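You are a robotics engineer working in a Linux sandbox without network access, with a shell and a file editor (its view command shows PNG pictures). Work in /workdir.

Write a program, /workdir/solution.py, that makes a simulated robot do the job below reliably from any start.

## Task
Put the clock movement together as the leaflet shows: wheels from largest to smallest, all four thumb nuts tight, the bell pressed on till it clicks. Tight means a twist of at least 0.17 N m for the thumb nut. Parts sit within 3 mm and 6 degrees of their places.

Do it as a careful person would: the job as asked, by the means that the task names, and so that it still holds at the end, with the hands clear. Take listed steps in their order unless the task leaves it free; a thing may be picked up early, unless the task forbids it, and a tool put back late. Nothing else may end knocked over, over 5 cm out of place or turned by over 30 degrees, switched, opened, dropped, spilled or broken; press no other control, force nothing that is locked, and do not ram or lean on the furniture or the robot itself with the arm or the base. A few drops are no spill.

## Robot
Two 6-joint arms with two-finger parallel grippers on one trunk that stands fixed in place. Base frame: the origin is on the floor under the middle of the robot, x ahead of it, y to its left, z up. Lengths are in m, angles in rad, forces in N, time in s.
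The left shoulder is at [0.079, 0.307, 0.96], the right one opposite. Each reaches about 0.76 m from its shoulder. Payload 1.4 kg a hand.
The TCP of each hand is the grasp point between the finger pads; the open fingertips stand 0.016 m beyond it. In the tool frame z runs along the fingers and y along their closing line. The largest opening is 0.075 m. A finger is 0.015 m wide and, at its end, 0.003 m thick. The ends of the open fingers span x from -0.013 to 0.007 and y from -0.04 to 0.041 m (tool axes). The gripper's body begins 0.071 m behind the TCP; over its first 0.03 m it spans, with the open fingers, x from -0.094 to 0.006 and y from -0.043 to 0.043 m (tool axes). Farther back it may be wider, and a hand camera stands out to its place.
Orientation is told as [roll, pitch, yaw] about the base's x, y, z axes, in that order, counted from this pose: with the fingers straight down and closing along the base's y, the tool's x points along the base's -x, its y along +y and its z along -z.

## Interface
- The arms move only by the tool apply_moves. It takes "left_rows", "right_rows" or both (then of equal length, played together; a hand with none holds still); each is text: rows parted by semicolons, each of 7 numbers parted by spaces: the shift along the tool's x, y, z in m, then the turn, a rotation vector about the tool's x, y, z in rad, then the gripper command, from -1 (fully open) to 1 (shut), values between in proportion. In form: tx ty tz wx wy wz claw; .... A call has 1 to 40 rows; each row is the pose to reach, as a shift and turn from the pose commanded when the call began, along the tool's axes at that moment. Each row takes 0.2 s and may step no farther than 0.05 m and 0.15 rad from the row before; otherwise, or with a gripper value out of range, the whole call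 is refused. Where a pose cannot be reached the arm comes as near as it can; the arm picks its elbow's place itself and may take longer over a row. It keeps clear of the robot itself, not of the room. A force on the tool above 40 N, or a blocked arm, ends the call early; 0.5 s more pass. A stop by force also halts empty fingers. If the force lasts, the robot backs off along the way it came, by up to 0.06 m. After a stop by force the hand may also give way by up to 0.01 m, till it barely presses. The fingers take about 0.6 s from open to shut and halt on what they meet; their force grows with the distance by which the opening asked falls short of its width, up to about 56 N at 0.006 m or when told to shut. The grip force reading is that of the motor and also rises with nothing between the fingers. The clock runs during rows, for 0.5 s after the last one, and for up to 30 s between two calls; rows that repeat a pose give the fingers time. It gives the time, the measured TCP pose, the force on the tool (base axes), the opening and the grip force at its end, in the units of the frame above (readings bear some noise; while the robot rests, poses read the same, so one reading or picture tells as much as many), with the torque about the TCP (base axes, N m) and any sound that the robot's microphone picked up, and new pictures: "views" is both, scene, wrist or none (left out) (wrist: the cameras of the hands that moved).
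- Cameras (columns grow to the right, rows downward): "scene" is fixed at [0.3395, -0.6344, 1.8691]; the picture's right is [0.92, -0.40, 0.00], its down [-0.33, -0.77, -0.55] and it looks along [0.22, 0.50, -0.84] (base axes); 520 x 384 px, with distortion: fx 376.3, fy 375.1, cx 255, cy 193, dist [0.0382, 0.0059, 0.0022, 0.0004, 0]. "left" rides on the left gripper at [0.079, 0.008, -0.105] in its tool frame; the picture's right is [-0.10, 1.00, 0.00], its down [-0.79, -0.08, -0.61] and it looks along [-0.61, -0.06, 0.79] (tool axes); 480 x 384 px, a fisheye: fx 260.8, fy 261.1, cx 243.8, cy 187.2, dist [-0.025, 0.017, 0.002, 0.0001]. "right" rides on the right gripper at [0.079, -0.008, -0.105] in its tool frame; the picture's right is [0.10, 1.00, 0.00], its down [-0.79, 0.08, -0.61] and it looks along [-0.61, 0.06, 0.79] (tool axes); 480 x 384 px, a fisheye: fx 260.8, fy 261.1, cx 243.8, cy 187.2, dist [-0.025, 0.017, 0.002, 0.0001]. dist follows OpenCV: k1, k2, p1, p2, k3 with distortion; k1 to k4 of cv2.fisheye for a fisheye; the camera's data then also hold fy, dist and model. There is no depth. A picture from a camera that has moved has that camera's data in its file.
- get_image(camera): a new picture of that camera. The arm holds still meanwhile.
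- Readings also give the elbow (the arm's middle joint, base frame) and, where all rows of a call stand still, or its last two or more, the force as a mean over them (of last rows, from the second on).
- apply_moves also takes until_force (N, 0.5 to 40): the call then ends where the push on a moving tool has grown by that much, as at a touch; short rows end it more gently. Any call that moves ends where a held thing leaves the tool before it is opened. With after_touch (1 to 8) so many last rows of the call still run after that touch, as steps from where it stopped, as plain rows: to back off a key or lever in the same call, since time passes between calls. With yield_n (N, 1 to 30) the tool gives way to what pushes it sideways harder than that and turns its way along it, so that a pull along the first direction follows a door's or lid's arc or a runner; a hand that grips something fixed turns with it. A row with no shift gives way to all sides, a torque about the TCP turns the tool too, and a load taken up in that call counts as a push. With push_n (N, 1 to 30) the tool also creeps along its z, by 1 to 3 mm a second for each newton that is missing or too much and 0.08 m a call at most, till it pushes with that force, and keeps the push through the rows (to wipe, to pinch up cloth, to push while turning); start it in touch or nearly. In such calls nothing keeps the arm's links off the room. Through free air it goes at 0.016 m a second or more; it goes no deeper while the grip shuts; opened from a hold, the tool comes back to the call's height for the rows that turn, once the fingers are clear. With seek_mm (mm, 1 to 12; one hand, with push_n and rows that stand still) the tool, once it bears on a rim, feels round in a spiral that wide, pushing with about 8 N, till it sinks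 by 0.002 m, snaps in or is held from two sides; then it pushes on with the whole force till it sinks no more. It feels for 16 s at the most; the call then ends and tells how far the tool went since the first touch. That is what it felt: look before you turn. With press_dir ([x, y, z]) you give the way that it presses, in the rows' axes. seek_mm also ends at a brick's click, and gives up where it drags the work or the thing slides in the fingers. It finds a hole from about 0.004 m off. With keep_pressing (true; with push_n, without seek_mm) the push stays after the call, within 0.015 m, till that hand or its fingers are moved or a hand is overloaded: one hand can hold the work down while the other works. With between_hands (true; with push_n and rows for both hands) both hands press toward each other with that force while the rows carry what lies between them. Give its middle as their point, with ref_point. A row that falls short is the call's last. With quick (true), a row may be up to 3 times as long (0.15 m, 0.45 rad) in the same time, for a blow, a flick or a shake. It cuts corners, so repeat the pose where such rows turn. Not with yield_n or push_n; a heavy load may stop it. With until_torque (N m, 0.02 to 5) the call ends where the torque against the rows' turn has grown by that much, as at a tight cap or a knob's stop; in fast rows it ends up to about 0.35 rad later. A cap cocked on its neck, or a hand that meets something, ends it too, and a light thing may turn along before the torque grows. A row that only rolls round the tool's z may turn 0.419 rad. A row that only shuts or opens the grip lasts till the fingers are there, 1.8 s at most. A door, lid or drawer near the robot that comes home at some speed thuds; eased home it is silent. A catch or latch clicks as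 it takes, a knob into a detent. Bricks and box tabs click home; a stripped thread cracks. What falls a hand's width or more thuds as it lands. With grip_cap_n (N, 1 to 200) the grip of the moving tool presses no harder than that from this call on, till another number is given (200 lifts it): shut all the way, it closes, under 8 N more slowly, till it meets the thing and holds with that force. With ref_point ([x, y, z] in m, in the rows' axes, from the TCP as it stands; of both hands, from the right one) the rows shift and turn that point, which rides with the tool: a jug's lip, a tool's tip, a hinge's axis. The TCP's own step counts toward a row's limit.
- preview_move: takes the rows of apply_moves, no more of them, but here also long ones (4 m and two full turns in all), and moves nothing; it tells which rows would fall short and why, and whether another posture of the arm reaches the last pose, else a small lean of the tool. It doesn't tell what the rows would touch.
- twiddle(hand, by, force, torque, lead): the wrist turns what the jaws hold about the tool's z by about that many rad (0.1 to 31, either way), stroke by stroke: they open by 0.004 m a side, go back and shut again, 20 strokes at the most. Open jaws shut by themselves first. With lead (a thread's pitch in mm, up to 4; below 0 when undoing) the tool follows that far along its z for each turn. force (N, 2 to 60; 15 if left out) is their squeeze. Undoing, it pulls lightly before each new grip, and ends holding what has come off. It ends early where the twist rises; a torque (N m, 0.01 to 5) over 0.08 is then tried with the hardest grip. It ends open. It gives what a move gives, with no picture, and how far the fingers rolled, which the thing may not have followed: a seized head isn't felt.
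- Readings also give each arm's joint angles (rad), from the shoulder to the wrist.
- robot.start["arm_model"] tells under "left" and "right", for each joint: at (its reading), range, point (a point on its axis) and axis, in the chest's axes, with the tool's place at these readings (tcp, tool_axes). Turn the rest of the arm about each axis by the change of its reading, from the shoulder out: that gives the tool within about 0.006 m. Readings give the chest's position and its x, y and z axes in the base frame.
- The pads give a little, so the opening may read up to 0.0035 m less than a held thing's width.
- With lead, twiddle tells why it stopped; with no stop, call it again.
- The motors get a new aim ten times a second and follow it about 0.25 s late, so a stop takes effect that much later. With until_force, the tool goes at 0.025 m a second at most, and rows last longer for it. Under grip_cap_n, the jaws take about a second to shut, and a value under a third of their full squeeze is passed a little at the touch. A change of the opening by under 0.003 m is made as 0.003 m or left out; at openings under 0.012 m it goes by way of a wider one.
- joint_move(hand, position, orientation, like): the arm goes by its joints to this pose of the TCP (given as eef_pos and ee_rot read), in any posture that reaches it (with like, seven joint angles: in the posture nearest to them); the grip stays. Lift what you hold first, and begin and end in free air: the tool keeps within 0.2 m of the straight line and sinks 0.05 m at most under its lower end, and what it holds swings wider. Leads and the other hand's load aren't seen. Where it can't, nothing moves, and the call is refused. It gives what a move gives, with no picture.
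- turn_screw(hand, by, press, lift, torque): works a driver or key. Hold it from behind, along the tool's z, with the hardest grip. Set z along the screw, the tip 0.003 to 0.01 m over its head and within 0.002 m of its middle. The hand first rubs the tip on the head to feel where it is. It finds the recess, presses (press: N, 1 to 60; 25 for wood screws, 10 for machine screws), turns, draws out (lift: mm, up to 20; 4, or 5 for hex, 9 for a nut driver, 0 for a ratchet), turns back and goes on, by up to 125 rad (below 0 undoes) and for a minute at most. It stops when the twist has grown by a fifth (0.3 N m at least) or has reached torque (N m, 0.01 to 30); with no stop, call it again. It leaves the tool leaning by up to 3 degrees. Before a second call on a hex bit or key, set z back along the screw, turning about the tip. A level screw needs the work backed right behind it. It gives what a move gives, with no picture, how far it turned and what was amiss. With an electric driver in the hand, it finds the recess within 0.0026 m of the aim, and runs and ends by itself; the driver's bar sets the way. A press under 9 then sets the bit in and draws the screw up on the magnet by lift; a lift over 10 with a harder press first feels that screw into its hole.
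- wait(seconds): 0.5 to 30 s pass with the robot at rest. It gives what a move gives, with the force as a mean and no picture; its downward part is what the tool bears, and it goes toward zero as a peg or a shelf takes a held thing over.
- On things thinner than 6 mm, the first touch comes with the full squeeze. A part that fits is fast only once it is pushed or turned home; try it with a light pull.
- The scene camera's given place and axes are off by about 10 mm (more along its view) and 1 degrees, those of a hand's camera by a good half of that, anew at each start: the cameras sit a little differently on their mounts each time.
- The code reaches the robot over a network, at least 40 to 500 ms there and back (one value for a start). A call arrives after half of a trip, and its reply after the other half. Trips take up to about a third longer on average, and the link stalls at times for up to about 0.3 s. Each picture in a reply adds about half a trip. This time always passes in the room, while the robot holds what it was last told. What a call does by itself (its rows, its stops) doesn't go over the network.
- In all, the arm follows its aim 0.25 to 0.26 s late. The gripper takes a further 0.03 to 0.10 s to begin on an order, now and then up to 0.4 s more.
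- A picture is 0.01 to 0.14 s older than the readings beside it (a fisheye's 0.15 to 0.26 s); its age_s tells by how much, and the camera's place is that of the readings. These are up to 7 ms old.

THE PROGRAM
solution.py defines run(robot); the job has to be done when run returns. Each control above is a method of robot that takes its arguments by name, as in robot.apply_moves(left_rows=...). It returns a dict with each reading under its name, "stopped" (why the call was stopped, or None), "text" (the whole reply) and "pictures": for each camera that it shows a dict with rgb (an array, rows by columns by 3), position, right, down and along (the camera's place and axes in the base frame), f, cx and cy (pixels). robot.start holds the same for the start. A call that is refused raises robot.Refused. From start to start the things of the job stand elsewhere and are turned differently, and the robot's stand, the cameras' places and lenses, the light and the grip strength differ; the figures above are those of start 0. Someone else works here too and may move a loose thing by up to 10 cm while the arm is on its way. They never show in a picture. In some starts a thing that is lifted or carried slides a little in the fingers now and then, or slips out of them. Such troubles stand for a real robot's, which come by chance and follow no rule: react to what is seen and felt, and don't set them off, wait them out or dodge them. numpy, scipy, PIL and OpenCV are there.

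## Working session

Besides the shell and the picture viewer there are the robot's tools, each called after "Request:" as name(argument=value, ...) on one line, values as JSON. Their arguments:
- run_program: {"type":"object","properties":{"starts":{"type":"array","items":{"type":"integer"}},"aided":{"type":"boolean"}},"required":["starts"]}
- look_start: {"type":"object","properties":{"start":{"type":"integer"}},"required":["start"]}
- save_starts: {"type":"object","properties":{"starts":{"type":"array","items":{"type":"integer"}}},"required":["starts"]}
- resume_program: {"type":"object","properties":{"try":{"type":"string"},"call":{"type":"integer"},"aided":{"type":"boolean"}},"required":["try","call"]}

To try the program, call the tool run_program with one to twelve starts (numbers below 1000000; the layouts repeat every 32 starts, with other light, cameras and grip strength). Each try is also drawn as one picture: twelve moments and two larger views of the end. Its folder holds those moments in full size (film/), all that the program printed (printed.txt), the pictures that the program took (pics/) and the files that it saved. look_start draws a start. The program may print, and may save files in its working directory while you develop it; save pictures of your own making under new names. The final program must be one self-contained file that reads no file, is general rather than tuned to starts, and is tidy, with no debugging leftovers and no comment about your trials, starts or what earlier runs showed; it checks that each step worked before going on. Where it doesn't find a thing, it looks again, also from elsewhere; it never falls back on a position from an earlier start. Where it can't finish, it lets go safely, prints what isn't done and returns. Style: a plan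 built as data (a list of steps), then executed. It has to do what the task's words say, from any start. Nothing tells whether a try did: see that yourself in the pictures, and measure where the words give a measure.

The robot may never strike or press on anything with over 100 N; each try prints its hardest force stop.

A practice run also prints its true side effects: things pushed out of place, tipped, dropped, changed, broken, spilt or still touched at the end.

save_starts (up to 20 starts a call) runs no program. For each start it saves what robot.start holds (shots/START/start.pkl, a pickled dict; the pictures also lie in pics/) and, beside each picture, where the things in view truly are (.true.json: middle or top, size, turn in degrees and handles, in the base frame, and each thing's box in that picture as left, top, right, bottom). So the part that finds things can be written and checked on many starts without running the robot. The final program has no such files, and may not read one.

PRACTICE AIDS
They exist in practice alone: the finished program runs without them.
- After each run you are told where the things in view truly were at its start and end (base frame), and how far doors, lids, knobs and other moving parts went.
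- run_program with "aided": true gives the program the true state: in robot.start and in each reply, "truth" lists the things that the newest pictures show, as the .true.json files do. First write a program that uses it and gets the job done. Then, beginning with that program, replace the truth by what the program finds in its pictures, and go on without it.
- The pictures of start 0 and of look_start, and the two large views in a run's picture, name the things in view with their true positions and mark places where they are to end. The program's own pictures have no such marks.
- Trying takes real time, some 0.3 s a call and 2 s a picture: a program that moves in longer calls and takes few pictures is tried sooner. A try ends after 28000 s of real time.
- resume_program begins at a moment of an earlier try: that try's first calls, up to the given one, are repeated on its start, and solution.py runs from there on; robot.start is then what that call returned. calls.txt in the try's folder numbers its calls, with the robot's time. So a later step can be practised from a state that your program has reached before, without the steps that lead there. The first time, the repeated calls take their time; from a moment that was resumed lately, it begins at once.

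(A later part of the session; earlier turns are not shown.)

Request:
run_program(starts=[133,137,138,155,156,157,130,132,134,135,139,140], aided=true)

```text
start 133: the program ran to its end; ended at 3063 s after 1106 calls; force stops 0; side effects: none; picture: runs/023_start133/film.png
truly, at the start (base frame, m): clock back plate middle [0.534, -0.088, 0.803], turned -87.0 degrees; spring barrel middle [0.517, 0.206, 0.788], turned -75.0 degrees; large wheel middle [0.497, 0.28, 0.788], turned -75.0 degrees; middle wheel middle [0.535, 0.135, 0.788], turned -75.0 degrees; small wheel middle [0.551, 0.074, 0.788], turned -75.0 degrees; blued pillar middle [0.436, 0.243, 0.789], turned -75.0 degrees; blued pillar middle [0.451, 0.189, 0.789], turned -75.0 degrees; blued pillar middle [0.465, 0.135, 0.789], turned -75.0 degrees; blued pillar middle [0.479, 0.081, 0.789], turned -75.0 degrees; clock front plate middle [0.358, -0.178, 0.786], turned -86.0 degrees; thumb nut middle [0.37, -0.319, 0.767], turned -160.0 degrees; thumb nut middle [0.553, -0.276, 0.767], turned -99.0 degrees; thumb nut middle [0.39, -0.393, 0.767], turned 57.0 degrees; thumb nut middle [0.319, -0.067, 0.767], turned 43.0 degrees; copper bell middle [0.458, -0.3, 0.774], turned 150.0 degrees; plate rest middle [0.358, -0.178, 0.765], turned -86.0 degrees
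truly, at the end (base frame, m): clock back plate middle [0.389, 0.01, 0.803], turned -41.0 degrees; spring barrel middle [0.36, 0.032, 0.811], turned -110.0 degrees; large wheel middle [0.392, 0.021, 0.811], turned -98.0 degrees; middle wheel middle [0.397, -0.009, 0.811], turned -19.0 degrees; small wheel middle [0.423, -0.01, 0.811], turned -53.0 degrees; blued pillar middle [0.408, -0.059, 0.812], turned -102.0 degrees; blued pillar middle [0.461, 0.001, 0.812], turned -86.0 degrees; clock front plate middle [0.389, 0.011, 0.849], turned -41.0 degrees; thumb nut middle [0.317, 0.019, 0.843], turned -120.0 degrees; thumb nut middle [0.46, 0.001, 0.843], turned -80.0 degrees; thumb nut middle [0.369, 0.079, 0.843], turned 100.0 degrees; thumb nut middle [0.408, -0.06, 0.843], turned 42.0 degrees; copper bell middle [0.389, 0.011, 0.859], turned -163.0 degrees; plate rest middle [0.358, -0.179, 0.765], turned -86.0 degrees; desk fan vanes middle [0.603, -0.65, 1.025], turned to 0.0 degrees (shut 0.0, open 180.0); desk fan speed dial middle [0.575, -0.65, 0.807], turned to 0.0 degrees (shut 0.0, open 120.0)
truly, parts that move: sewing drawer number six slides from 0 (shut) to 133 (open) mm: 0 at the start, 0 to 0 on the way, 0 at the end; sewing drawer number ten slides from 0 (shut) to 133 (open) mm: 0 at the start, 0 to 0 on the way, 0 at the end; sewing drawer number eight slides from 0 (shut) to 133 (open) mm: 0 at the start, 0 to 0 on the way, 0 at the end; sewing drawer number three slides from 0 (shut) to 133 (open) mm: 0 at the start, 0 to 0 on the way, 0 at the end; sewing drawer number seven slides from 0 (shut) to 133 (open) mm: 0 at the start, 0 to 0 on the way, 0 at the end; sewing drawer number nine slides from 0 (shut) to 133 (open) mm: 0 at the start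, 0 to 0 on the way, 0 at the end; sewing drawer number four slides from 0 (shut) to 133 (open) mm: 0 at the start, 0 to 0 on the way, 0 at the end; desk fan vanes turns from 0 (shut) to 180 (open) degrees: 0 at the start, 0 to 0 on the way, 0 at the end
Trouble with "screw thumb nut 2 tight": the fingers did not get round the thumb nut
Trouble with "screw thumb nut 2 tight": the right arm was stopped (stopped in row 7 (right hand): the arm was blocked (hand on something outside); the commanded pose is now the measured one)
The clock movement is put together.

start 137: the program ran to its end; ended at 3012 s after 1168 calls; force stops 0; side effects: none; picture: runs/023_start137/film.png
truly, at the start (base frame, m): clock back plate middle [0.594, 0.082, 0.803], turned 21.0 degrees; spring barrel middle [0.515, 0.372, 0.788], turned -75.0 degrees; large wheel middle [0.495, 0.446, 0.788], turned -75.0 degrees; middle wheel middle [0.533, 0.301, 0.788], turned -75.0 degrees; small wheel middle [0.549, 0.24, 0.788], turned -75.0 degrees; blued pillar middle [0.435, 0.41, 0.789], turned -75.0 degrees; blued pillar middle [0.449, 0.356, 0.789], turned -75.0 degrees; blued pillar middle [0.463, 0.301, 0.789], turned -75.0 degrees; blued pillar middle [0.477, 0.247, 0.789], turned -75.0 degrees; clock front plate middle [0.462, -0.137, 0.786], turned -99.0 degrees; thumb nut middle [0.59, -0.157, 0.767], turned -102.0 degrees; thumb nut middle [0.658, -0.237, 0.767], turned -90.0 degrees; thumb nut middle [0.686, -0.162, 0.767], turned 69.0 degrees; thumb nut middle [0.683, -0.059, 0.767], turned -173.0 degrees; copper bell middle [0.479, -0.339, 0.774], turned -68.0 degrees; green baize board middle [0.493, 0.337, 0.772], turned -75.0 degrees
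truly, at the end (base frame, m): clock back plate middle [0.441, 0.066, 0.803], turned 94.0 degrees; spring barrel middle [0.446, 0.031, 0.811], turned -120.0 degrees; large wheel middle [0.431, 0.061, 0.811], turned -140.0 degrees; middle wheel middle [0.45, 0.085, 0.811], turned 176.0 degrees; small wheel middle [0.433, 0.105, 0.811], turned -107.0 degrees; blued pillar middle [0.405, 0.004, 0.812], turned -126.0 degrees; blued pillar middle [0.478, 0.128, 0.812], turned -97.0 degrees; blued pillar middle [0.485, 0.009, 0.812], turned -104.0 degrees; clock front plate middle [0.442, 0.066, 0.849], turned -86.0 degrees; thumb nut middle [0.405, 0.004, 0.843], turned -90.0 degrees; thumb nut middle [0.477, 0.128, 0.843], turned 1.0 degrees; thumb nut middle [0.485, 0.009, 0.843], turned 72.0 degrees; thumb nut middle [0.398, 0.123, 0.843], turned -122.0 degrees; copper bell middle [0.442, 0.066, 0.859], turned -17.0 degrees; green baize board middle [0.487, 0.341, 0.772], turned -76.0 degrees; plate rest middle [0.462, -0.137, 0.765], turned -99.0 degrees
truly, parts that move: sewing drawer number ten slides from 0 (shut) to 133 (open) mm: 0 at the start, 0 to 0 on the way, 0 at the end; desk fan speed dial turns from 0 (shut) to 120 (open) degrees: 0 at the start, 0 to 0 on the way, 0 at the end; sewing drawer number eight slides from 0 (shut) to 133 (open) mm: 0 at the start, 0 to 0 on the way, 0 at the end; sewing drawer number nine slides from 0 (shut) to 133 (open) mm: 0 at the start, 0 to 0 on the way, 0 at the end; sewing drawer number four slides from 0 (shut) to 133 (open) mm: 0 at the start, 0 to 0 on the way, 0 at the end; sewing drawer number three slides from 0 (shut) to 133 (open) mm: 0 at the start, 0 to 0 on the way, 0 at the end
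Trouble with "screw thumb nut 4 tight": the thumb nut is not where it was
The clock movement is put together.

start 138: the program ran to its end; ended at 2147 s after 573 calls; force stops 0; side effects: none; picture: runs/023_start138/film.png
truly, at the start (base frame, m): clock back plate middle [0.571, 0.012, 0.803], turned -171.0 degrees; spring barrel middle [0.565, 0.271, 0.788], turned -94.0 degrees; large wheel middle [0.57, 0.348, 0.788], turned -94.0 degrees; middle wheel middle [0.56, 0.198, 0.788], turned -94.0 degrees; small wheel middle [0.555, 0.135, 0.788], turned -94.0 degrees; blued pillar middle [0.501, 0.333, 0.789], turned -94.0 degrees; blued pillar middle [0.497, 0.277, 0.789], turned -94.0 degrees; blued pillar middle [0.493, 0.221, 0.789], turned -94.0 degrees; blued pillar middle [0.489, 0.165, 0.789], turned -94.0 degrees; clock front plate middle [0.653, -0.169, 0.782], turned -133.0 degrees; thumb nut middle [0.719, -0.342, 0.767], turned 89.0 degrees; thumb nut middle [0.573, -0.423, 0.767], turned 8.0 degrees; thumb nut middle [0.467, -0.105, 0.767], turned -143.0 degrees; thumb nut middle [0.521, -0.311, 0.767], turned 48.0 degrees; copper bell middle [0.541, -0.482, 0.774], turned 35.0 degrees; plate rest middle [0.538, -0.205, 0.765], turned -90.0 degrees
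truly, at the end (base frame, m): clock back plate middle [0.487, 0.021, 0.803], turned 89.0 degrees; spring barrel middle [0.489, -0.015, 0.811], turned -127.0 degrees; large wheel middle [0.477, 0.017, 0.811], turned -142.0 degrees; middle wheel middle [0.497, 0.039, 0.811], turned -177.0 degrees; small wheel middle [0.481, 0.06, 0.811], turned -108.0 degrees; blued pillar middle [0.499, 0.333, 0.789], turned -94.0 degrees; blued pillar middle [0.495, 0.277, 0.789], turned -94.0 degrees; blued pillar middle [0.491, 0.222, 0.789], turned -94.0 degrees; blued pillar middle [0.458, 0.18, 0.773], turned -114.0 degrees; clock front plate middle [0.653, -0.169, 0.782], turned -133.0 degrees; thumb nut middle [0.719, -0.342, 0.767], turned 89.0 degrees; thumb nut middle [0.573, -0.423, 0.767], turned 8.0 degrees; thumb nut middle [0.463, -0.109, 0.767], turned -135.0 degrees; thumb nut middle [0.521, -0.311, 0.767], turned 48.0 degrees; copper bell middle [0.541, -0.482, 0.774], turned 35.0 degrees; green baize board middle [0.531, 0.247, 0.772], turned -94.0 degrees
truly, parts that move: desk fan speed dial turns from 0 (shut) to 120 (open) degrees: 0 at the start, 0 to 0 on the way, 0 at the end
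Trouble with "put pillar 1 on its stud": the left arm was stopped (stopped in row 5 (left hand): the held thing left the tool; the commanded pose is now the measured one)
Trouble with "put pillar 1 on its stud": the pillar was not found
Trouble with "put pillar 1 on its stud": the pillar was not found
Trouble with "put pillar 1 on its stud": the pillar was not found
Trouble with "put pillar 1 on its stud": the pillar was not found
Trouble with "put pillar 1 on its stud": the pillar was not found
Not done: put pillar 1 on its stud; put pillar 2 on its stud; put pillar 3 on its stud; put pillar 4 on its stud; put the front plate on; screw thumb nut 1 tight; screw thumb nut 2 tight; screw thumb nut 3 tight; screw thumb nut 4 tight; press the bell on

start 155: the program ran to its end; ended at 2525 s after 1006 calls; force stops 0; side effects: none; picture: runs/023_start155/film.png
truly, at the start (base frame, m): clock back plate middle [0.614, -0.059, 0.803], turned -93.0 degrees; spring barrel middle [0.499, 0.116, 0.788], turned -89.0 degrees; large wheel middle [0.497, 0.193, 0.788], turned -89.0 degrees; middle wheel middle [0.5, 0.044, 0.788], turned -89.0 degrees; small wheel middle [0.502, -0.019, 0.788], turned -89.0 degrees; blued pillar middle [0.429, 0.172, 0.789], turned -89.0 degrees; blued pillar middle [0.431, 0.116, 0.789], turned -89.0 degrees; blued pillar middle [0.432, 0.06, 0.789], turned -89.0 degrees; blued pillar middle [0.433, 0.004, 0.789], turned -89.0 degrees; clock front plate middle [0.425, -0.313, 0.786], turned 75.0 degrees; thumb nut middle [0.538, -0.361, 0.767], turned 176.0 degrees; thumb nut middle [0.487, -0.179, 0.767], turned -148.0 degrees; thumb nut middle [0.513, -0.528, 0.767], turned 131.0 degrees; thumb nut middle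 [0.594, -0.293, 0.767], turned 112.0 degrees; copper bell middle [0.578, -0.44, 0.774], turned -164.0 degrees; plate rest middle [0.417, -0.326, 0.765], turned -108.0 degrees
truly, at the end (base frame, m): clock back plate middle [0.593, -0.093, 0.803], turned -94.0 degrees; spring barrel middle [0.593, -0.057, 0.811], turned -108.0 degrees; large wheel middle [0.604, -0.09, 0.811], turned -117.0 degrees; middle wheel middle [0.582, -0.11, 0.811], turned -109.0 degrees; small wheel middle [0.597, -0.133, 0.811], turned -94.0 degrees; blued pillar middle [0.55, -0.15, 0.812], turned -126.0 degrees; blued pillar middle [0.558, -0.03, 0.812], turned -110.0 degrees; blued pillar middle [0.628, -0.156, 0.812], turned -149.0 degrees; blued pillar middle [0.638, -0.036, 0.812], turned -72.0 degrees; clock front plate middle [0.594, -0.092, 0.849], turned 86.0 degrees; thumb nut middle [0.538, -0.361, 0.767], turned 176.0 degrees; thumb nut middle [0.487, -0.179, 0.767], turned -148.0 degrees; thumb nut middle [0.513, -0.528, 0.767], turned 131.0 degrees; thumb nut middle [0.419, -0.471, 0.772], turned 156.0 degrees; copper bell middle [0.578, -0.44, 0.774], turned -164.0 degrees; plate rest middle [0.417, -0.326, 0.765], turned -108.0 degrees
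truly, parts that move: sewing drawer number six slides from 0 (shut) to 133 (open) mm: 0 at the start, 0 to 0 on the way, 0 at the end; sewing drawer number eight slides from 0 (shut) to 133 (open) mm: 0 at the start, 0 to 0 on the way, 0 at the end; sewing drawer number three slides from 0 (shut) to 133 (open) mm: 0 at the start, 0 to 0 on the way, 0 at the end; sewing drawer number seven slides from 0 (shut) to 133 (open) mm: 0 at the start, 0 to 0 on the way, 0 at the end; sewing drawer number two slides from 0 (shut) to 133 (open) mm: 0 at the start, 0 to 0 on the way, 0 at the end; sewing drawer number nine slides from 0 (shut) to 133 (open) mm: 0 at the start, 0 to 0 on the way, 0 at the end; sewing drawer number ten slides from 0 (shut) to 133 (open) mm: 0 at the start, 0 to 0 on the way, 0 at the end
Trouble with "bring the back plate within reach": the back plate is not where it was
Trouble with "put pillar 1 on its stud": the right arm does not follow its aim
Trouble with "put pillar 1 on its stud": the pillar is not where it was
Trouble with "put pillar 1 on its stud": the right arm does not follow its aim
Trouble with "put pillar 1 on its stud": the right arm does not follow its aim
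Trouble with "screw thumb nut 1 tight": the right arm was stopped (stopped in row 5 (right hand): the held thing left the tool; the commanded pose is now the measured one)
Trouble with "screw thumb nut 1 tight": the thumb nut was not found
Trouble with "screw thumb nut 1 tight": the thumb nut is not where it was
Trouble with "screw thumb nut 1 tight": the thumb nut was not found
Trouble with "screw thumb nut 1 tight": the thumb nut is not where it was
Trouble with "screw thumb nut 1 tight": the fingers did not close on the thumb nut as they should
Not done: screw thumb nut 1 tight; screw thumb nut 2 tight; screw thumb nut 3 tight; screw thumb nut 4 tight; press the bell on

start 156: the program ran to its end; ended at 3743 s after 1442 calls; force stops 1, the hardest at 41 N; side effects: none; picture: runs/023_start156/film.png
truly, at the start (base frame, m): clock back plate middle [0.618, 0.015, 0.803], turned 173.0 degrees; spring barrel middle [0.559, 0.276, 0.788], turned -102.0 degrees; large wheel middle [0.575, 0.352, 0.788], turned -102.0 degrees; middle wheel middle [0.544, 0.205, 0.788], turned -102.0 degrees; small wheel middle [0.532, 0.143, 0.788], turned -102.0 degrees; blued pillar middle [0.504, 0.346, 0.789], turned -102.0 degrees; blued pillar middle [0.493, 0.291, 0.789], turned -102.0 degrees; blued pillar middle [0.481, 0.236, 0.789], turned -102.0 degrees; blued pillar middle [0.47, 0.181, 0.789], turned -102.0 degrees; clock front plate middle [0.495, -0.149, 0.786], turned -4.0 degrees; thumb nut middle [0.421, -0.394, 0.767], turned -40.0 degrees; thumb nut middle [0.423, -0.294, 0.767], turned -93.0 degrees; thumb nut middle [0.635, -0.109, 0.767], turned 1.0 degrees; thumb nut middle [0.57, -0.363, 0.767], turned 120.0 degrees; copper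 bell middle [0.639, -0.337, 0.774], turned -32.0 degrees; green baize board middle [0.524, 0.255, 0.772], turned -102.0 degrees
truly, at the end (base frame, m): clock back plate middle [0.437, 0.001, 0.803], turned 94.0 degrees; spring barrel middle [0.442, -0.035, 0.811], turned -143.0 degrees; large wheel middle [0.427, -0.005, 0.811], turned -150.0 degrees; middle wheel middle [0.484, 0.011, 0.804], turned 138.0 degrees; small wheel middle [0.428, 0.039, 0.811], turned -109.0 degrees; blued pillar middle [0.482, -0.056, 0.812], turned -152.0 degrees; blued pillar middle [0.473, 0.064, 0.812], turned -131.0 degrees; blued pillar middle [0.394, 0.057, 0.812], turned -129.0 degrees; blued pillar middle [0.402, -0.062, 0.812], turned -133.0 degrees; clock front plate middle [0.438, 0.001, 0.849], turned 94.0 degrees; thumb nut middle [0.393, 0.058, 0.843], turned -1.0 degrees; thumb nut middle [0.402, -0.062, 0.843], turned -83.0 degrees; thumb nut middle [0.482, -0.056, 0.843], turned -12.0 degrees; thumb nut middle [0.473, 0.063, 0.843], turned 137.0 degrees; copper bell middle [0.438, 0.001, 0.859], turned 9.0 degrees; green baize board middle [0.519, 0.255, 0.772], turned -102.0 degrees
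truly, parts that move: sewing drawer number ten slides from 0 (shut) to 133 (open) mm: 0 at the start, 0 to 0 on the way, 0 at the end; desk fan speed dial turns from 0 (shut) to 120 (open) degrees: 0 at the start, 0 to 0 on the way, 0 at the end; sewing drawer number five slides from 0 (shut) to 133 (open) mm: 0 at the start, 0 to 0 on the way, 0 at the end
Trouble with "put the middle wheel on its pin": the back plate is not where it was
Trouble with "put the middle wheel on its pin": the back plate is not where it was
Trouble with "put the middle wheel on its pin": the back plate is not where it was
Trouble with "put the middle wheel on its pin": the middle wheel is stuck on its pin
Trouble with "screw thumb nut 1 tight": the fingers did not get round the thumb nut
Trouble with "screw thumb nut 1 tight": the fingers did not get round the thumb nut
Trouble with "screw thumb nut 1 tight": the thumb nut is not where it was
Trouble with "screw thumb nut 2 tight": the right arm does not follow its aim
Trouble with "screw thumb nut 2 tight": the right arm does not follow its aim
Trouble with "screw thumb nut 2 tight": the right arm does not follow its aim
Trouble with "screw thumb nut 2 tight": the right arm was stopped (stopped in row 8 (right hand): the force on the tool passed its limit at 41 N (the readings are from after the stop); the commanded pose is now the measured one)
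The clock movement is put together.

start 157: the program ran to its end; ended at 4257 s after 1682 calls; force stops 0; side effects: none; picture: runs/023_start157/film.png
truly, at the start (base frame, m): clock back plate middle [0.614, 0.112, 0.803], turned -87.0 degrees; spring barrel middle [0.472, 0.197, 0.788], turned -92.0 degrees; large wheel middle [0.475, 0.274, 0.788], turned -92.0 degrees; middle wheel middle [0.469, 0.124, 0.788], turned -92.0 degrees; small wheel middle [0.467, 0.061, 0.788], turned -92.0 degrees; blued pillar middle [0.407, 0.257, 0.789], turned -92.0 degrees; blued pillar middle [0.404, 0.201, 0.789], turned -92.0 degrees; blued pillar middle [0.402, 0.145, 0.789], turned -92.0 degrees; blued pillar middle [0.4, 0.089, 0.789], turned -92.0 degrees; clock front plate middle [0.433, -0.151, 0.786], turned -88.0 degrees; thumb nut middle [0.394, -0.258, 0.767], turned -16.0 degrees; thumb nut middle [0.504, -0.302, 0.767], turned -36.0 degrees; thumb nut middle [0.436, -0.332, 0.767], turned -56.0 degrees; thumb nut middle [0.388, -0.357, 0.767], turned -82.0 degrees; copper bell middle [0.538, -0.139, 0.774], turned 6.0 degrees; green baize board middle [0.441, 0.17, 0.772], turned -92.0 degrees
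truly, at the end (base frame, m): clock back plate middle [0.566, 0.176, 0.803], turned -97.0 degrees; spring barrel middle [0.569, 0.212, 0.811], turned -88.0 degrees; large wheel middle [0.578, 0.179, 0.811], turned -163.0 degrees; middle wheel middle [0.554, 0.159, 0.811], turned -45.0 degrees; small wheel middle [0.568, 0.136, 0.811], turned -93.0 degrees; blued pillar middle [0.519, 0.122, 0.812], turned -108.0 degrees; blued pillar middle [0.534, 0.241, 0.812], turned -84.0 degrees; blued pillar middle [0.598, 0.111, 0.812], turned -68.0 degrees; blued pillar middle [0.614, 0.231, 0.812], turned -51.0 degrees; clock front plate middle [0.566, 0.176, 0.849], turned -98.0 degrees; thumb nut middle [0.534, 0.241, 0.843], turned 41.0 degrees; thumb nut middle [0.613, 0.231, 0.843], turned 46.0 degrees; thumb nut middle [0.598, 0.112, 0.843], turned 8.0 degrees; thumb nut middle [0.519, 0.122, 0.843], turned -23.0 degrees; copper bell middle [0.566, 0.176, 0.86], turned 63.0 degrees; green baize board middle [0.433, 0.173, 0.772], turned -92.0 degrees
truly, parts that move: sewing drawer number six slides from 0 (shut) to 133 (open) mm: 0 at the start, 0 to 0 on the way, 0 at the end; sewing drawer number nine slides from 0 (shut) to 133 (open) mm: 0 at the start, 0 to 0 on the way, 0 at the end; sewing drawer number ten slides from 0 (shut) to 133 (open) mm: 0 at the start, 0 to 0 on the way, 0 at the end; desk fan speed dial turns from 0 (shut) to 120 (open) degrees: 0 at the start, 0 to 0 on the way, 0 at the end; sewing drawer number seven slides from 0 (shut) to 133 (open) mm: 0 at the start, 0 to 0 on the way, 0 at the end; sewing drawer number two slides from 0 (shut) to 133 (open) mm: 0 at the start, 0 to 0 on the way, 0 at the end; sewing drawer number one slides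 from 0 (shut) to 133 (open) mm: 0 at the start, 0 to 0 on the way, 0 at the end; top desk drawer slides from 0 (shut) to 351 (open) mm: 0 at the start, 0 to 0 on the way, 0 at the end
Trouble with "press the bell on": the bell is not where it was
Trouble with "press the bell on": the bell is not where it was
Trouble with "press the bell on": no hand can take the fallen bell
Trouble with "press the bell on": no hand can take the fallen bell
Trouble with "press the bell on": no hand can take the fallen bell
Trouble with "press the bell on": no hand can take the fallen bell
Not done: press the bell on

start 130: the program ran to its end; ended at 2892 s after 1174 calls; force stops 0; side effects: none; picture: runs/023_start130/film.png
truly, at the start (base frame, m): clock back plate middle [0.603, -0.285, 0.803], turned 72.0 degrees; spring barrel middle [0.51, 0.157, 0.788], turned -92.0 degrees; large wheel middle [0.512, 0.234, 0.788], turned -92.0 degrees; middle wheel middle [0.508, 0.084, 0.788], turned -92.0 degrees; small wheel middle [0.507, 0.021, 0.788], turned -92.0 degrees; blued pillar middle [0.444, 0.216, 0.789], turned -92.0 degrees; blued pillar middle [0.442, 0.16, 0.789], turned -92.0 degrees; blued pillar middle [0.441, 0.104, 0.789], turned -92.0 degrees; blued pillar middle [0.439, 0.048, 0.789], turned -92.0 degrees; clock front plate middle [0.414, -0.305, 0.786], turned 104.0 degrees; thumb nut middle [0.527, -0.545, 0.767], turned 58.0 degrees; thumb nut middle [0.62, -0.485, 0.767], turned 56.0 degrees; thumb nut middle [0.47, -0.51, 0.767], turned 103.0 degrees; thumb nut middle [0.376, -0.45, 0.767], turned 109.0 degrees; copper bell middle [0.452, -0.442, 0.774], turned -145.0 degrees; plate rest middle [0.439, -0.31, 0.765], turned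 -90.0 degrees
truly, at the end (base frame, m): clock back plate middle [0.413, -0.069, 0.803], turned 172.0 degrees; spring barrel middle [0.449, -0.073, 0.811], turned -111.0 degrees; large wheel middle [0.416, -0.081, 0.811], turned -111.0 degrees; middle wheel middle [0.396, -0.057, 0.811], turned -113.0 degrees; small wheel middle [0.374, -0.07, 0.811], turned -90.0 degrees; blued pillar middle [0.348, -0.101, 0.812], turned -119.0 degrees; blued pillar middle [0.359, -0.022, 0.812], turned -114.0 degrees; blued pillar middle [0.467, -0.117, 0.812], turned -117.0 degrees; blued pillar middle [0.478, -0.038, 0.812], turned -103.0 degrees; clock front plate middle [0.414, -0.069, 0.849], turned 172.0 degrees; thumb nut middle [0.467, -0.117, 0.843], turned 83.0 degrees; thumb nut middle [0.478, -0.038, 0.843], turned 163.0 degrees; thumb nut middle [0.359, -0.021, 0.843], turned -43.0 degrees; thumb nut middle [0.348, -0.101, 0.843], turned -128.0 degrees; copper bell middle [0.414, -0.069, 0.859], turned -91.0 degrees; plate rest middle [0.439, -0.31, 0.765], turned -90.0 degrees
truly, parts that move: sewing drawer number seven slides from 0 (shut) to 133 (open) mm: 0 at the start, 0 to 0 on the way, 0 at the end; sewing drawer number eight slides from 0 (shut) to 133 (open) mm: 0 at the start, 0 to 0 on the way, 0 at the end; sewing drawer number three slides from 0 (shut) to 133 (open) mm: 0 at the start, 0 to 0 on the way, 0 at the end; sewing drawer number ten slides from 0 (shut) to 133 (open) mm: 0 at the start, 0 to 0 on the way, 0 at the end; sewing drawer number five slides from 0 (shut) to 133 (open) mm: 0 at the start, 0 to 0 on the way, 0 at the end; sewing drawer number nine slides from 0 (shut) to 133 (open) mm: 0 at the start, 0 to 0 on the way, 0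 at the end; sewing drawer number four slides from 0 (shut) to 133 (open) mm: 0 at the start, 0 to 0 on the way, 0 at the end
Trouble with "bring the back plate within reach": the back plate is not where it was
Trouble with "put pillar 1 on its stud": the fingers did not get round the pillar
Trouble with "screw thumb nut 1 tight": the thumb nut is not where it was
The clock movement is put together.

start 132: the program ran to its end; ended at 2700 s after 1013 calls; force stops 0; side effects: none; picture: runs/023_start132/film.png
truly, at the start (base frame, m): clock back plate middle [0.514, -0.123, 0.803], turned 76.0 degrees; spring barrel middle [0.498, 0.16, 0.788], turned -88.0 degrees; large wheel middle [0.495, 0.237, 0.788], turned -88.0 degrees; middle wheel middle [0.501, 0.087, 0.788], turned -88.0 degrees; small wheel middle [0.503, 0.024, 0.788], turned -88.0 degrees; blued pillar middle [0.427, 0.214, 0.789], turned -88.0 degrees; blued pillar middle [0.43, 0.158, 0.789], turned -88.0 degrees; blued pillar middle [0.432, 0.102, 0.789], turned -88.0 degrees; blued pillar middle [0.434, 0.047, 0.789], turned -88.0 degrees; clock front plate middle [0.384, -0.321, 0.786], turned -118.0 degrees; thumb nut middle [0.507, -0.301, 0.767], turned 146.0 degrees; thumb nut middle [0.343, -0.184, 0.767], turned -42.0 degrees; thumb nut middle [0.334, -0.522, 0.767], turned -6.0 degrees; thumb nut middle [0.523, -0.471, 0.767], turned 29.0 degrees; copper bell middle [0.431, -0.456, 0.774], turned -94.0 degrees; plate rest middle [0.384, -0.321, 0.765], turned -118.0 degrees
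truly, at the end (base frame, m): clock back plate middle [0.413, -0.074, 0.803], turned 12.0 degrees; spring barrel middle [0.378, -0.083, 0.811], turned -120.0 degrees; large wheel middle [0.407, -0.065, 0.811], turned -172.0 degrees; middle wheel middle [0.433, -0.08, 0.811], turned -114.0 degrees; small wheel middle [0.45, -0.06, 0.811], turned -73.0 degrees; blued pillar middle [0.347, -0.048, 0.812], turned -124.0 degrees; blued pillar middle [0.363, -0.126, 0.812], turned -123.0 degrees; blued pillar middle [0.464, -0.023, 0.812], turned -103.0 degrees; blued pillar middle [0.481, -0.102, 0.812], turned -107.0 degrees; clock front plate middle [0.414, -0.074, 0.849], turned -169.0 degrees; thumb nut middle [0.464, -0.023, 0.843], turned -120.0 degrees; thumb nut middle [0.346, -0.047, 0.843], turned 63.0 degrees; thumb nut middle [0.363, -0.126, 0.843], turned 127.0 degrees; thumb nut middle [0.48, -0.101, 0.843], turned 60.0 degrees; copper bell middle [0.414, -0.074, 0.859], turned -37.0 degrees; plate rest middle [0.384, -0.321, 0.765], turned -118.0 degrees
truly, parts that move: sewing drawer number seven slides from 0 (shut) to 133 (open) mm: 0 at the start, 0 to 0 on the way, 0 at the end; sewing drawer number eight slides from 0 (shut) to 133 (open) mm: 0 at the start, 0 to 0 on the way, 0 at the end; sewing drawer number ten slides from 0 (shut) to 133 (open) mm: 0 at the start, 0 to 0 on the way, 0 at the end; sewing drawer number three slides from 0 (shut) to 133 (open) mm: 0 at the start, 0 to 0 on the way, 0 at the end; sewing drawer number five slides from 0 (shut) to 133 (open) mm: 0 at the start, 0 to 0 on the way, 0 at the end; sewing drawer number nine slides from 0 (shut) to 133 (open) mm: 0 at the start, 0 to 0 on the way, 0 at the end
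The clock movement is put together.

start 134: the program ran to its end; ended at 2739 s after 992 calls; force stops 0; side effects: none; picture: runs/023_start134/film.png
truly, at the start (base frame, m): clock back plate middle [0.366, 0.016, 0.803], turned -97.0 degrees; spring barrel middle [0.473, 0.31, 0.788], turned -69.0 degrees; large wheel middle [0.445, 0.381, 0.788], turned -69.0 degrees; middle wheel middle [0.499, 0.241, 0.788], turned -69.0 degrees; small wheel middle [0.522, 0.183, 0.788], turned -69.0 degrees; blued pillar middle [0.389, 0.338, 0.789], turned -69.0 degrees; blued pillar middle [0.409, 0.286, 0.789], turned -69.0 degrees; blued pillar middle [0.429, 0.234, 0.789], turned -69.0 degrees; blued pillar middle [0.449, 0.181, 0.789], turned -69.0 degrees; clock front plate middle [0.484, -0.37, 0.776], turned 50.0 degrees; thumb nut middle [0.543, -0.037, 0.767], turned -39.0 degrees; thumb nut middle [0.327, -0.388, 0.767], turned 157.0 degrees; thumb nut middle [0.473, -0.01, 0.767], turned 66.0 degrees; thumb nut middle [0.424, -0.248, 0.767], turned -141.0 degrees; copper bell middle [0.489, -0.209, 0.774], turned -97.0 degrees; plate rest middle [0.388, -0.155, 0.765], turned -90.0 degrees
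truly, at the end (base frame, m): clock back plate middle [0.365, 0.016, 0.803], turned -97.0 degrees; spring barrel middle [0.368, 0.052, 0.811], turned -107.0 degrees; large wheel middle [0.377, 0.019, 0.811], turned -155.0 degrees; middle wheel middle [0.354, -0.001, 0.811], turned -42.0 degrees; small wheel middle [0.368, -0.023, 0.811], turned 179.0 degrees; blued pillar middle [0.319, -0.039, 0.812], turned -122.0 degrees; blued pillar middle [0.333, 0.081, 0.812], turned -106.0 degrees; blued pillar middle [0.399, -0.048, 0.812], turned -112.0 degrees; blued pillar middle [0.412, 0.071, 0.812], turned -87.0 degrees; clock front plate middle [0.366, 0.017, 0.849], turned 83.0 degrees; thumb nut middle [0.412, 0.071, 0.843], turned 56.0 degrees; thumb nut middle [0.319, -0.038, 0.843], turned -158.0 degrees; thumb nut middle [0.398, -0.048, 0.843], turned 124.0 degrees; thumb nut middle [0.333, 0.081, 0.843], turned -122.0 degrees; copper bell middle [0.366, 0.017, 0.859], turned -62.0 degrees; green baize board middle [0.452, 0.273, 0.772], turned -69.0 degrees
truly, parts that move: sewing drawer number seven slides from 0 (shut) to 133 (open) mm: 0 at the start, 0 to 0 on the way, 0 at the end; sewing drawer number ten slides from 0 (shut) to 133 (open) mm: 0 at the start, 0 to 0 on the way, 0 at the end; top desk drawer slides from 0 (shut) to 351 (open) mm: 0 at the start, 0 to 0 on the way, 0 at the end; sewing drawer number five slides from 0 (shut) to 133 (open) mm: 0 at the start, 0 to 0 on the way, 0 at the end; sewing drawer number eight slides from 0 (shut) to 133 (open) mm: 0 at the start, 0 to 0 on the way, 0 at the end; sewing drawer number three slides from 0 (shut) to 133 (open) mm: 0 at the start, 0 to 0 on the way, 0 at the end
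The clock movement is put together.

start 135: the program ran to its end; ended at 3462 s after 1133 calls; force stops 0; side effects: none; picture: runs/023_start135/film.png
truly, at the start (base frame, m): clock back plate middle [0.537, -0.125, 0.803], turned -16.0 degrees; spring barrel middle [0.521, 0.147, 0.788], turned -75.0 degrees; large wheel middle [0.501, 0.221, 0.788], turned -75.0 degrees; middle wheel middle [0.539, 0.076, 0.788], turned -75.0 degrees; small wheel middle [0.555, 0.015, 0.788], turned -75.0 degrees; blued pillar middle [0.44, 0.185, 0.789], turned -75.0 degrees; blued pillar middle [0.455, 0.13, 0.789], turned -75.0 degrees; blued pillar middle [0.469, 0.076, 0.789], turned -75.0 degrees; blued pillar middle [0.483, 0.022, 0.789], turned -75.0 degrees; clock front plate middle [0.425, -0.317, 0.786], turned -104.0 degrees; thumb nut middle [0.525, -0.274, 0.767], turned -107.0 degrees; thumb nut middle [0.436, -0.499, 0.767], turned -89.0 degrees; thumb nut middle [0.622, -0.326, 0.767], turned 132.0 degrees; thumb nut middle [0.533, -0.561, 0.767], turned 101.0 degrees; copper bell middle [0.408, -0.577, 0.774], turned 52.0 degrees; plate rest middle [0.438, -0.305, 0.765], turned -90.0 degrees
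truly, at the end (base frame, m): clock back plate middle [0.412, -0.078, 0.803], turned -66.0 degrees; spring barrel middle [0.396, -0.046, 0.811], turned -104.0 degrees; large wheel middle [0.421, -0.07, 0.811], turned -112.0 degrees; middle wheel middle [0.411, -0.099, 0.811], turned -77.0 degrees; small wheel middle [0.434, -0.111, 0.811], turned -79.0 degrees; blued pillar middle [0.351, -0.04, 0.812], turned -111.0 degrees; blued pillar middle [0.401, -0.15, 0.812], turned -105.0 degrees; blued pillar middle [0.425, -0.007, 0.812], turned -90.0 degrees; blued pillar middle [0.474, -0.116, 0.812], turned -86.0 degrees; clock front plate middle [0.412, -0.079, 0.849], turned -66.0 degrees; thumb nut middle [0.4, -0.149, 0.843], turned -110.0 degrees; thumb nut middle [0.351, -0.04, 0.843], turned -50.0 degrees; thumb nut middle [0.473, -0.117, 0.843], turned 133.0 degrees; thumb nut middle [0.424, -0.007, 0.843], turned 147.0 degrees; copper bell middle [0.412, -0.079, 0.86], turned 121.0 degrees; plate rest middle [0.438, -0.304, 0.765], turned -90.0 degrees
truly, parts that move: sewing drawer number nine slides from 0 (shut) to 133 (open) mm: 0 at the start, 0 to 0 on the way, 0 at the end; sewing drawer number four slides from 0 (shut) to 133 (open) mm: 0 at the start, 0 to 0 on the way, 0 at the end; sewing drawer number ten slides from 0 (shut) to 133 (open) mm: 0 at the start, 0 to 0 on the way, 0 at the end; sewing drawer number five slides from 0 (shut) to 133 (open) mm: 0 at the start, 0 to 0 on the way, 0 at the end
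Trouble with "screw thumb nut 1 tight": the right arm was stopped (stopped in row 6 (right hand): the held thing left the tool; the commanded pose is now the measured one)
Trouble with "press the bell on": the bell is not where it was
Trouble with "press the bell on": the bell is not where it was
Trouble with "press the bell on": the bell was not found
Trouble with "press the bell on": no hand can take the fallen bell
Trouble with "press the bell on": no hand can take the fallen bell
Trouble with "press the bell on": no hand can take the fallen bell
Not done: press the bell on

start 139: the program ran to its end; ended at 2617 s after 936 calls; force stops 0; side effects: movement nut3 on the floor; picture: runs/023_start139/film.png
truly, at the start (base frame, m): clock back plate middle [0.486, -0.045, 0.803], turned -2.0 degrees; spring barrel middle [0.493, 0.2, 0.788], turned -113.0 degrees; large wheel middle [0.523, 0.271, 0.788], turned -113.0 degrees; middle wheel middle [0.465, 0.133, 0.788], turned -113.0 degrees; small wheel middle [0.44, 0.075, 0.788], turned -113.0 degrees; blued pillar middle [0.453, 0.279, 0.789], turned -113.0 degrees; blued pillar middle [0.431, 0.227, 0.789], turned -113.0 degrees; blued pillar middle [0.409, 0.176, 0.789], turned -113.0 degrees; blued pillar middle [0.387, 0.124, 0.789], turned -113.0 degrees; clock front plate middle [0.44, -0.208, 0.786], turned -109.0 degrees; thumb nut middle [0.361, -0.365, 0.767], turned 5.0 degrees; thumb nut middle [0.561, -0.364, 0.767], turned -47.0 degrees; thumb nut middle [0.57, -0.162, 0.767], turned 57.0 degrees; thumb nut middle [0.316, -0.439, 0.767], turned -102.0 degrees; copper bell middle [0.418, -0.422, 0.774], turned 3.0 degrees; plate rest middle [0.44, -0.208, 0.765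], turned -109.0 degrees
truly, at the end (base frame, m): clock back plate middle [0.372, -0.022, 0.803], turned -1.0 degrees; spring barrel middle [0.336, -0.023, 0.811], turned -151.0 degrees; large wheel middle [0.368, -0.011, 0.811], turned -86.0 degrees; middle wheel middle [0.39, -0.032, 0.811], turned -135.0 degrees; small wheel middle [0.412, -0.016, 0.811], turned 153.0 degrees; blued pillar middle [0.433, 0.017, 0.812], turned -148.0 degrees; blued pillar middle [0.432, -0.063, 0.812], turned -149.0 degrees; blued pillar middle [0.314, 0.019, 0.812], turned -132.0 degrees; clock front plate middle [0.373, -0.022, 0.849], turned -2.0 degrees; thumb nut middle [0.313, 0.019, 0.843], turned -153.0 degrees; thumb nut middle [0.431, -0.063, 0.843], turned -7.0 degrees; thumb nut middle [0.433, 0.017, 0.843], turned 156.0 degrees; thumb nut middle [-0.489, -0.708, 0.007], turned -130.0 degrees; copper bell middle [0.418, -0.422, 0.774], turned 3.0 degrees; plate rest middle [0.44, -0.208, 0.765], turned -109.0 degrees; green baize board middle [0.448, 0.187, 0.772], turned -113.0 degrees
truly, parts that move: sewing drawer number ten slides from 0 (shut) to 133 (open) mm: 0 at the start, 0 to 0 on the way, 0 at the end; sewing drawer number seven slides from 0 (shut) to 133 (open) mm: 0 at the start, 0 to 0 on the way, 0 at the end; sewing drawer number six slides from 0 (shut) to 133 (open) mm: 0 at the start, 0 to 0 on the way, 0 at the end; sewing drawer number eight slides from 0 (shut) to 133 (open) mm: 0 at the start, 0 to 0 on the way, 0 at the end; sewing drawer number thirteen slides from 0 (shut) to 133 (open) mm: 0 at the start, 0 to 0 on the way, 0 at the end; sewing drawer number three slides from 0 (shut) to 133 (open) mm: 0 at the start, 0 to 0 on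 the way, 0 at the end; top desk drawer slides from 0 (shut) to 351 (open) mm: 0 at the start, 0 to 0 on the way, 0 at the end; sewing drawer number nine slides from 0 (shut) to 133 (open) mm: 0 at the start, 0 to 0 on the way, 0 at the end
Trouble with "bring the back plate within reach": the back plate is not where it was
Trouble with "put pillar 4 on its stud": the left arm was stopped (stopped in row 5 (left hand): the held thing left the tool; the commanded pose is now the measured one)
Trouble with "screw thumb nut 1 tight": the left arm was stopped (stopped in row 5 (left hand): the held thing left the tool; the commanded pose is now the measured one)
Trouble with "screw thumb nut 4 tight": the right arm was stopped (stopped in row 5 (right hand): the held thing left the tool; the commanded pose is now the measured one)
Trouble with "screw thumb nut 4 tight": no hand can take the fallen thumb nut
Trouble with "screw thumb nut 4 tight": no hand can take the fallen thumb nut
Trouble with "screw thumb nut 4 tight": no hand can take the fallen thumb nut
Trouble with "screw thumb nut 4 tight": no hand can take the fallen thumb nut
Trouble with "screw thumb nut 4 tight": no hand can take the fallen thumb nut
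Not done: screw thumb nut 4 tight; press the bell on

start 140: the program ran to its end; ended at 2768 s after 986 calls; force stops 0; side effects: none; picture: runs/023_start140/film.png
truly, at the start (base frame, m): clock back plate middle [0.405, 0.088, 0.803], turned 90.0 degrees; spring barrel middle [0.433, 0.352, 0.788], turned -111.0 degrees; large wheel middle [0.46, 0.424, 0.788], turned -111.0 degrees; middle wheel middle [0.407, 0.283, 0.788], turned -111.0 degrees; small wheel middle [0.385, 0.224, 0.788], turned -111.0 degrees; blued pillar middle [0.39, 0.429, 0.789], turned -111.0 degrees; blued pillar middle [0.37, 0.376, 0.789], turned -111.0 degrees; blued pillar middle [0.35, 0.324, 0.789], turned -111.0 degrees; blued pillar middle [0.33, 0.272, 0.789], turned -111.0 degrees; clock front plate middle [0.473, -0.144, 0.776], turned -180.0 degrees; thumb nut middle [0.425, -0.231, 0.767], turned -41.0 degrees; thumb nut middle [0.514, 0.009, 0.767], turned -70.0 degrees; thumb nut middle [0.31, -0.31, 0.767], turned 2.0 degrees; thumb nut middle [0.416, -0.393, 0.767], turned 69.0 degrees; copper bell middle [0.343, -0.226, 0.774], turned -101.0 degrees; plate rest middle [0.338, -0.105, 0.765], turned -90.0 degrees
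truly, at the end (base frame, m): clock back plate middle [0.383, 0.021, 0.803], turned 89.0 degrees; spring barrel middle [0.385, -0.015, 0.811], turned -160.0 degrees; large wheel middle [0.373, 0.017, 0.811], turned -176.0 degrees; middle wheel middle [0.394, 0.039, 0.811], turned 131.0 degrees; small wheel middle [0.378, 0.061, 0.811], turned -137.0 degrees; blued pillar middle [0.425, 0.08, 0.812], turned -164.0 degrees; blued pillar middle [0.422, -0.04, 0.812], turned -164.0 degrees; blued pillar middle [0.342, -0.038, 0.812], turned -160.0 degrees; clock front plate middle [0.384, 0.022, 0.849], turned -91.0 degrees; thumb nut middle [0.422, -0.04, 0.843], turned 48.0 degrees; thumb nut middle [0.425, 0.08, 0.843], turned 1.0 degrees; thumb nut middle [0.342, -0.038, 0.843], turned 29.0 degrees; thumb nut middle [0.345, 0.082, 0.843], turned 114.0 degrees; copper bell middle [0.384, 0.022, 0.859], turned -70.0 degrees; green baize board middle [0.393, 0.336, 0.772], turned -111.0 degrees; desk fan vanes middle [0.553, -0.6, 1.025], turned to 0.0 degrees (shut 0.0, open 180.0)
truly, parts that move: sewing drawer number seven slides from 0 (shut) to 133 (open) mm: 0 at the start, 0 to 0 on the way, 0 at the end; sewing drawer number ten slides from 0 (shut) to 133 (open) mm: 0 at the start, 0 to 0 on the way, 0 at the end; sewing drawer number eight slides from 0 (shut) to 133 (open) mm: 0 at the start, 0 to 0 on the way, 0 at the end; sewing drawer number three slides from 0 (shut) to 133 (open) mm: 0 at the start, 0 to 0 on the way, 0 at the end; desk fan vanes turns from 0 (shut) to 180 (open) degrees: 0 at the start, 0 to 0 on the way, 0 at the end; sewing drawer number thirteen slides from 0 (shut) to 133 (open) mm: 0 at the start, 0 to 0 on the way, 0 at the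 end; sewing drawer number six slides from 0 (shut) to 133 (open) mm: 0 at the start, 0 to 0 on the way, 0 at the end; sewing drawer number one slides from 0 (shut) to 133 (open) mm: 0 at the start, 0 to 0 on the way, 0 at the end
Trouble with "put the front plate on": the back plate is not where it was
The clock movement is put together.
```

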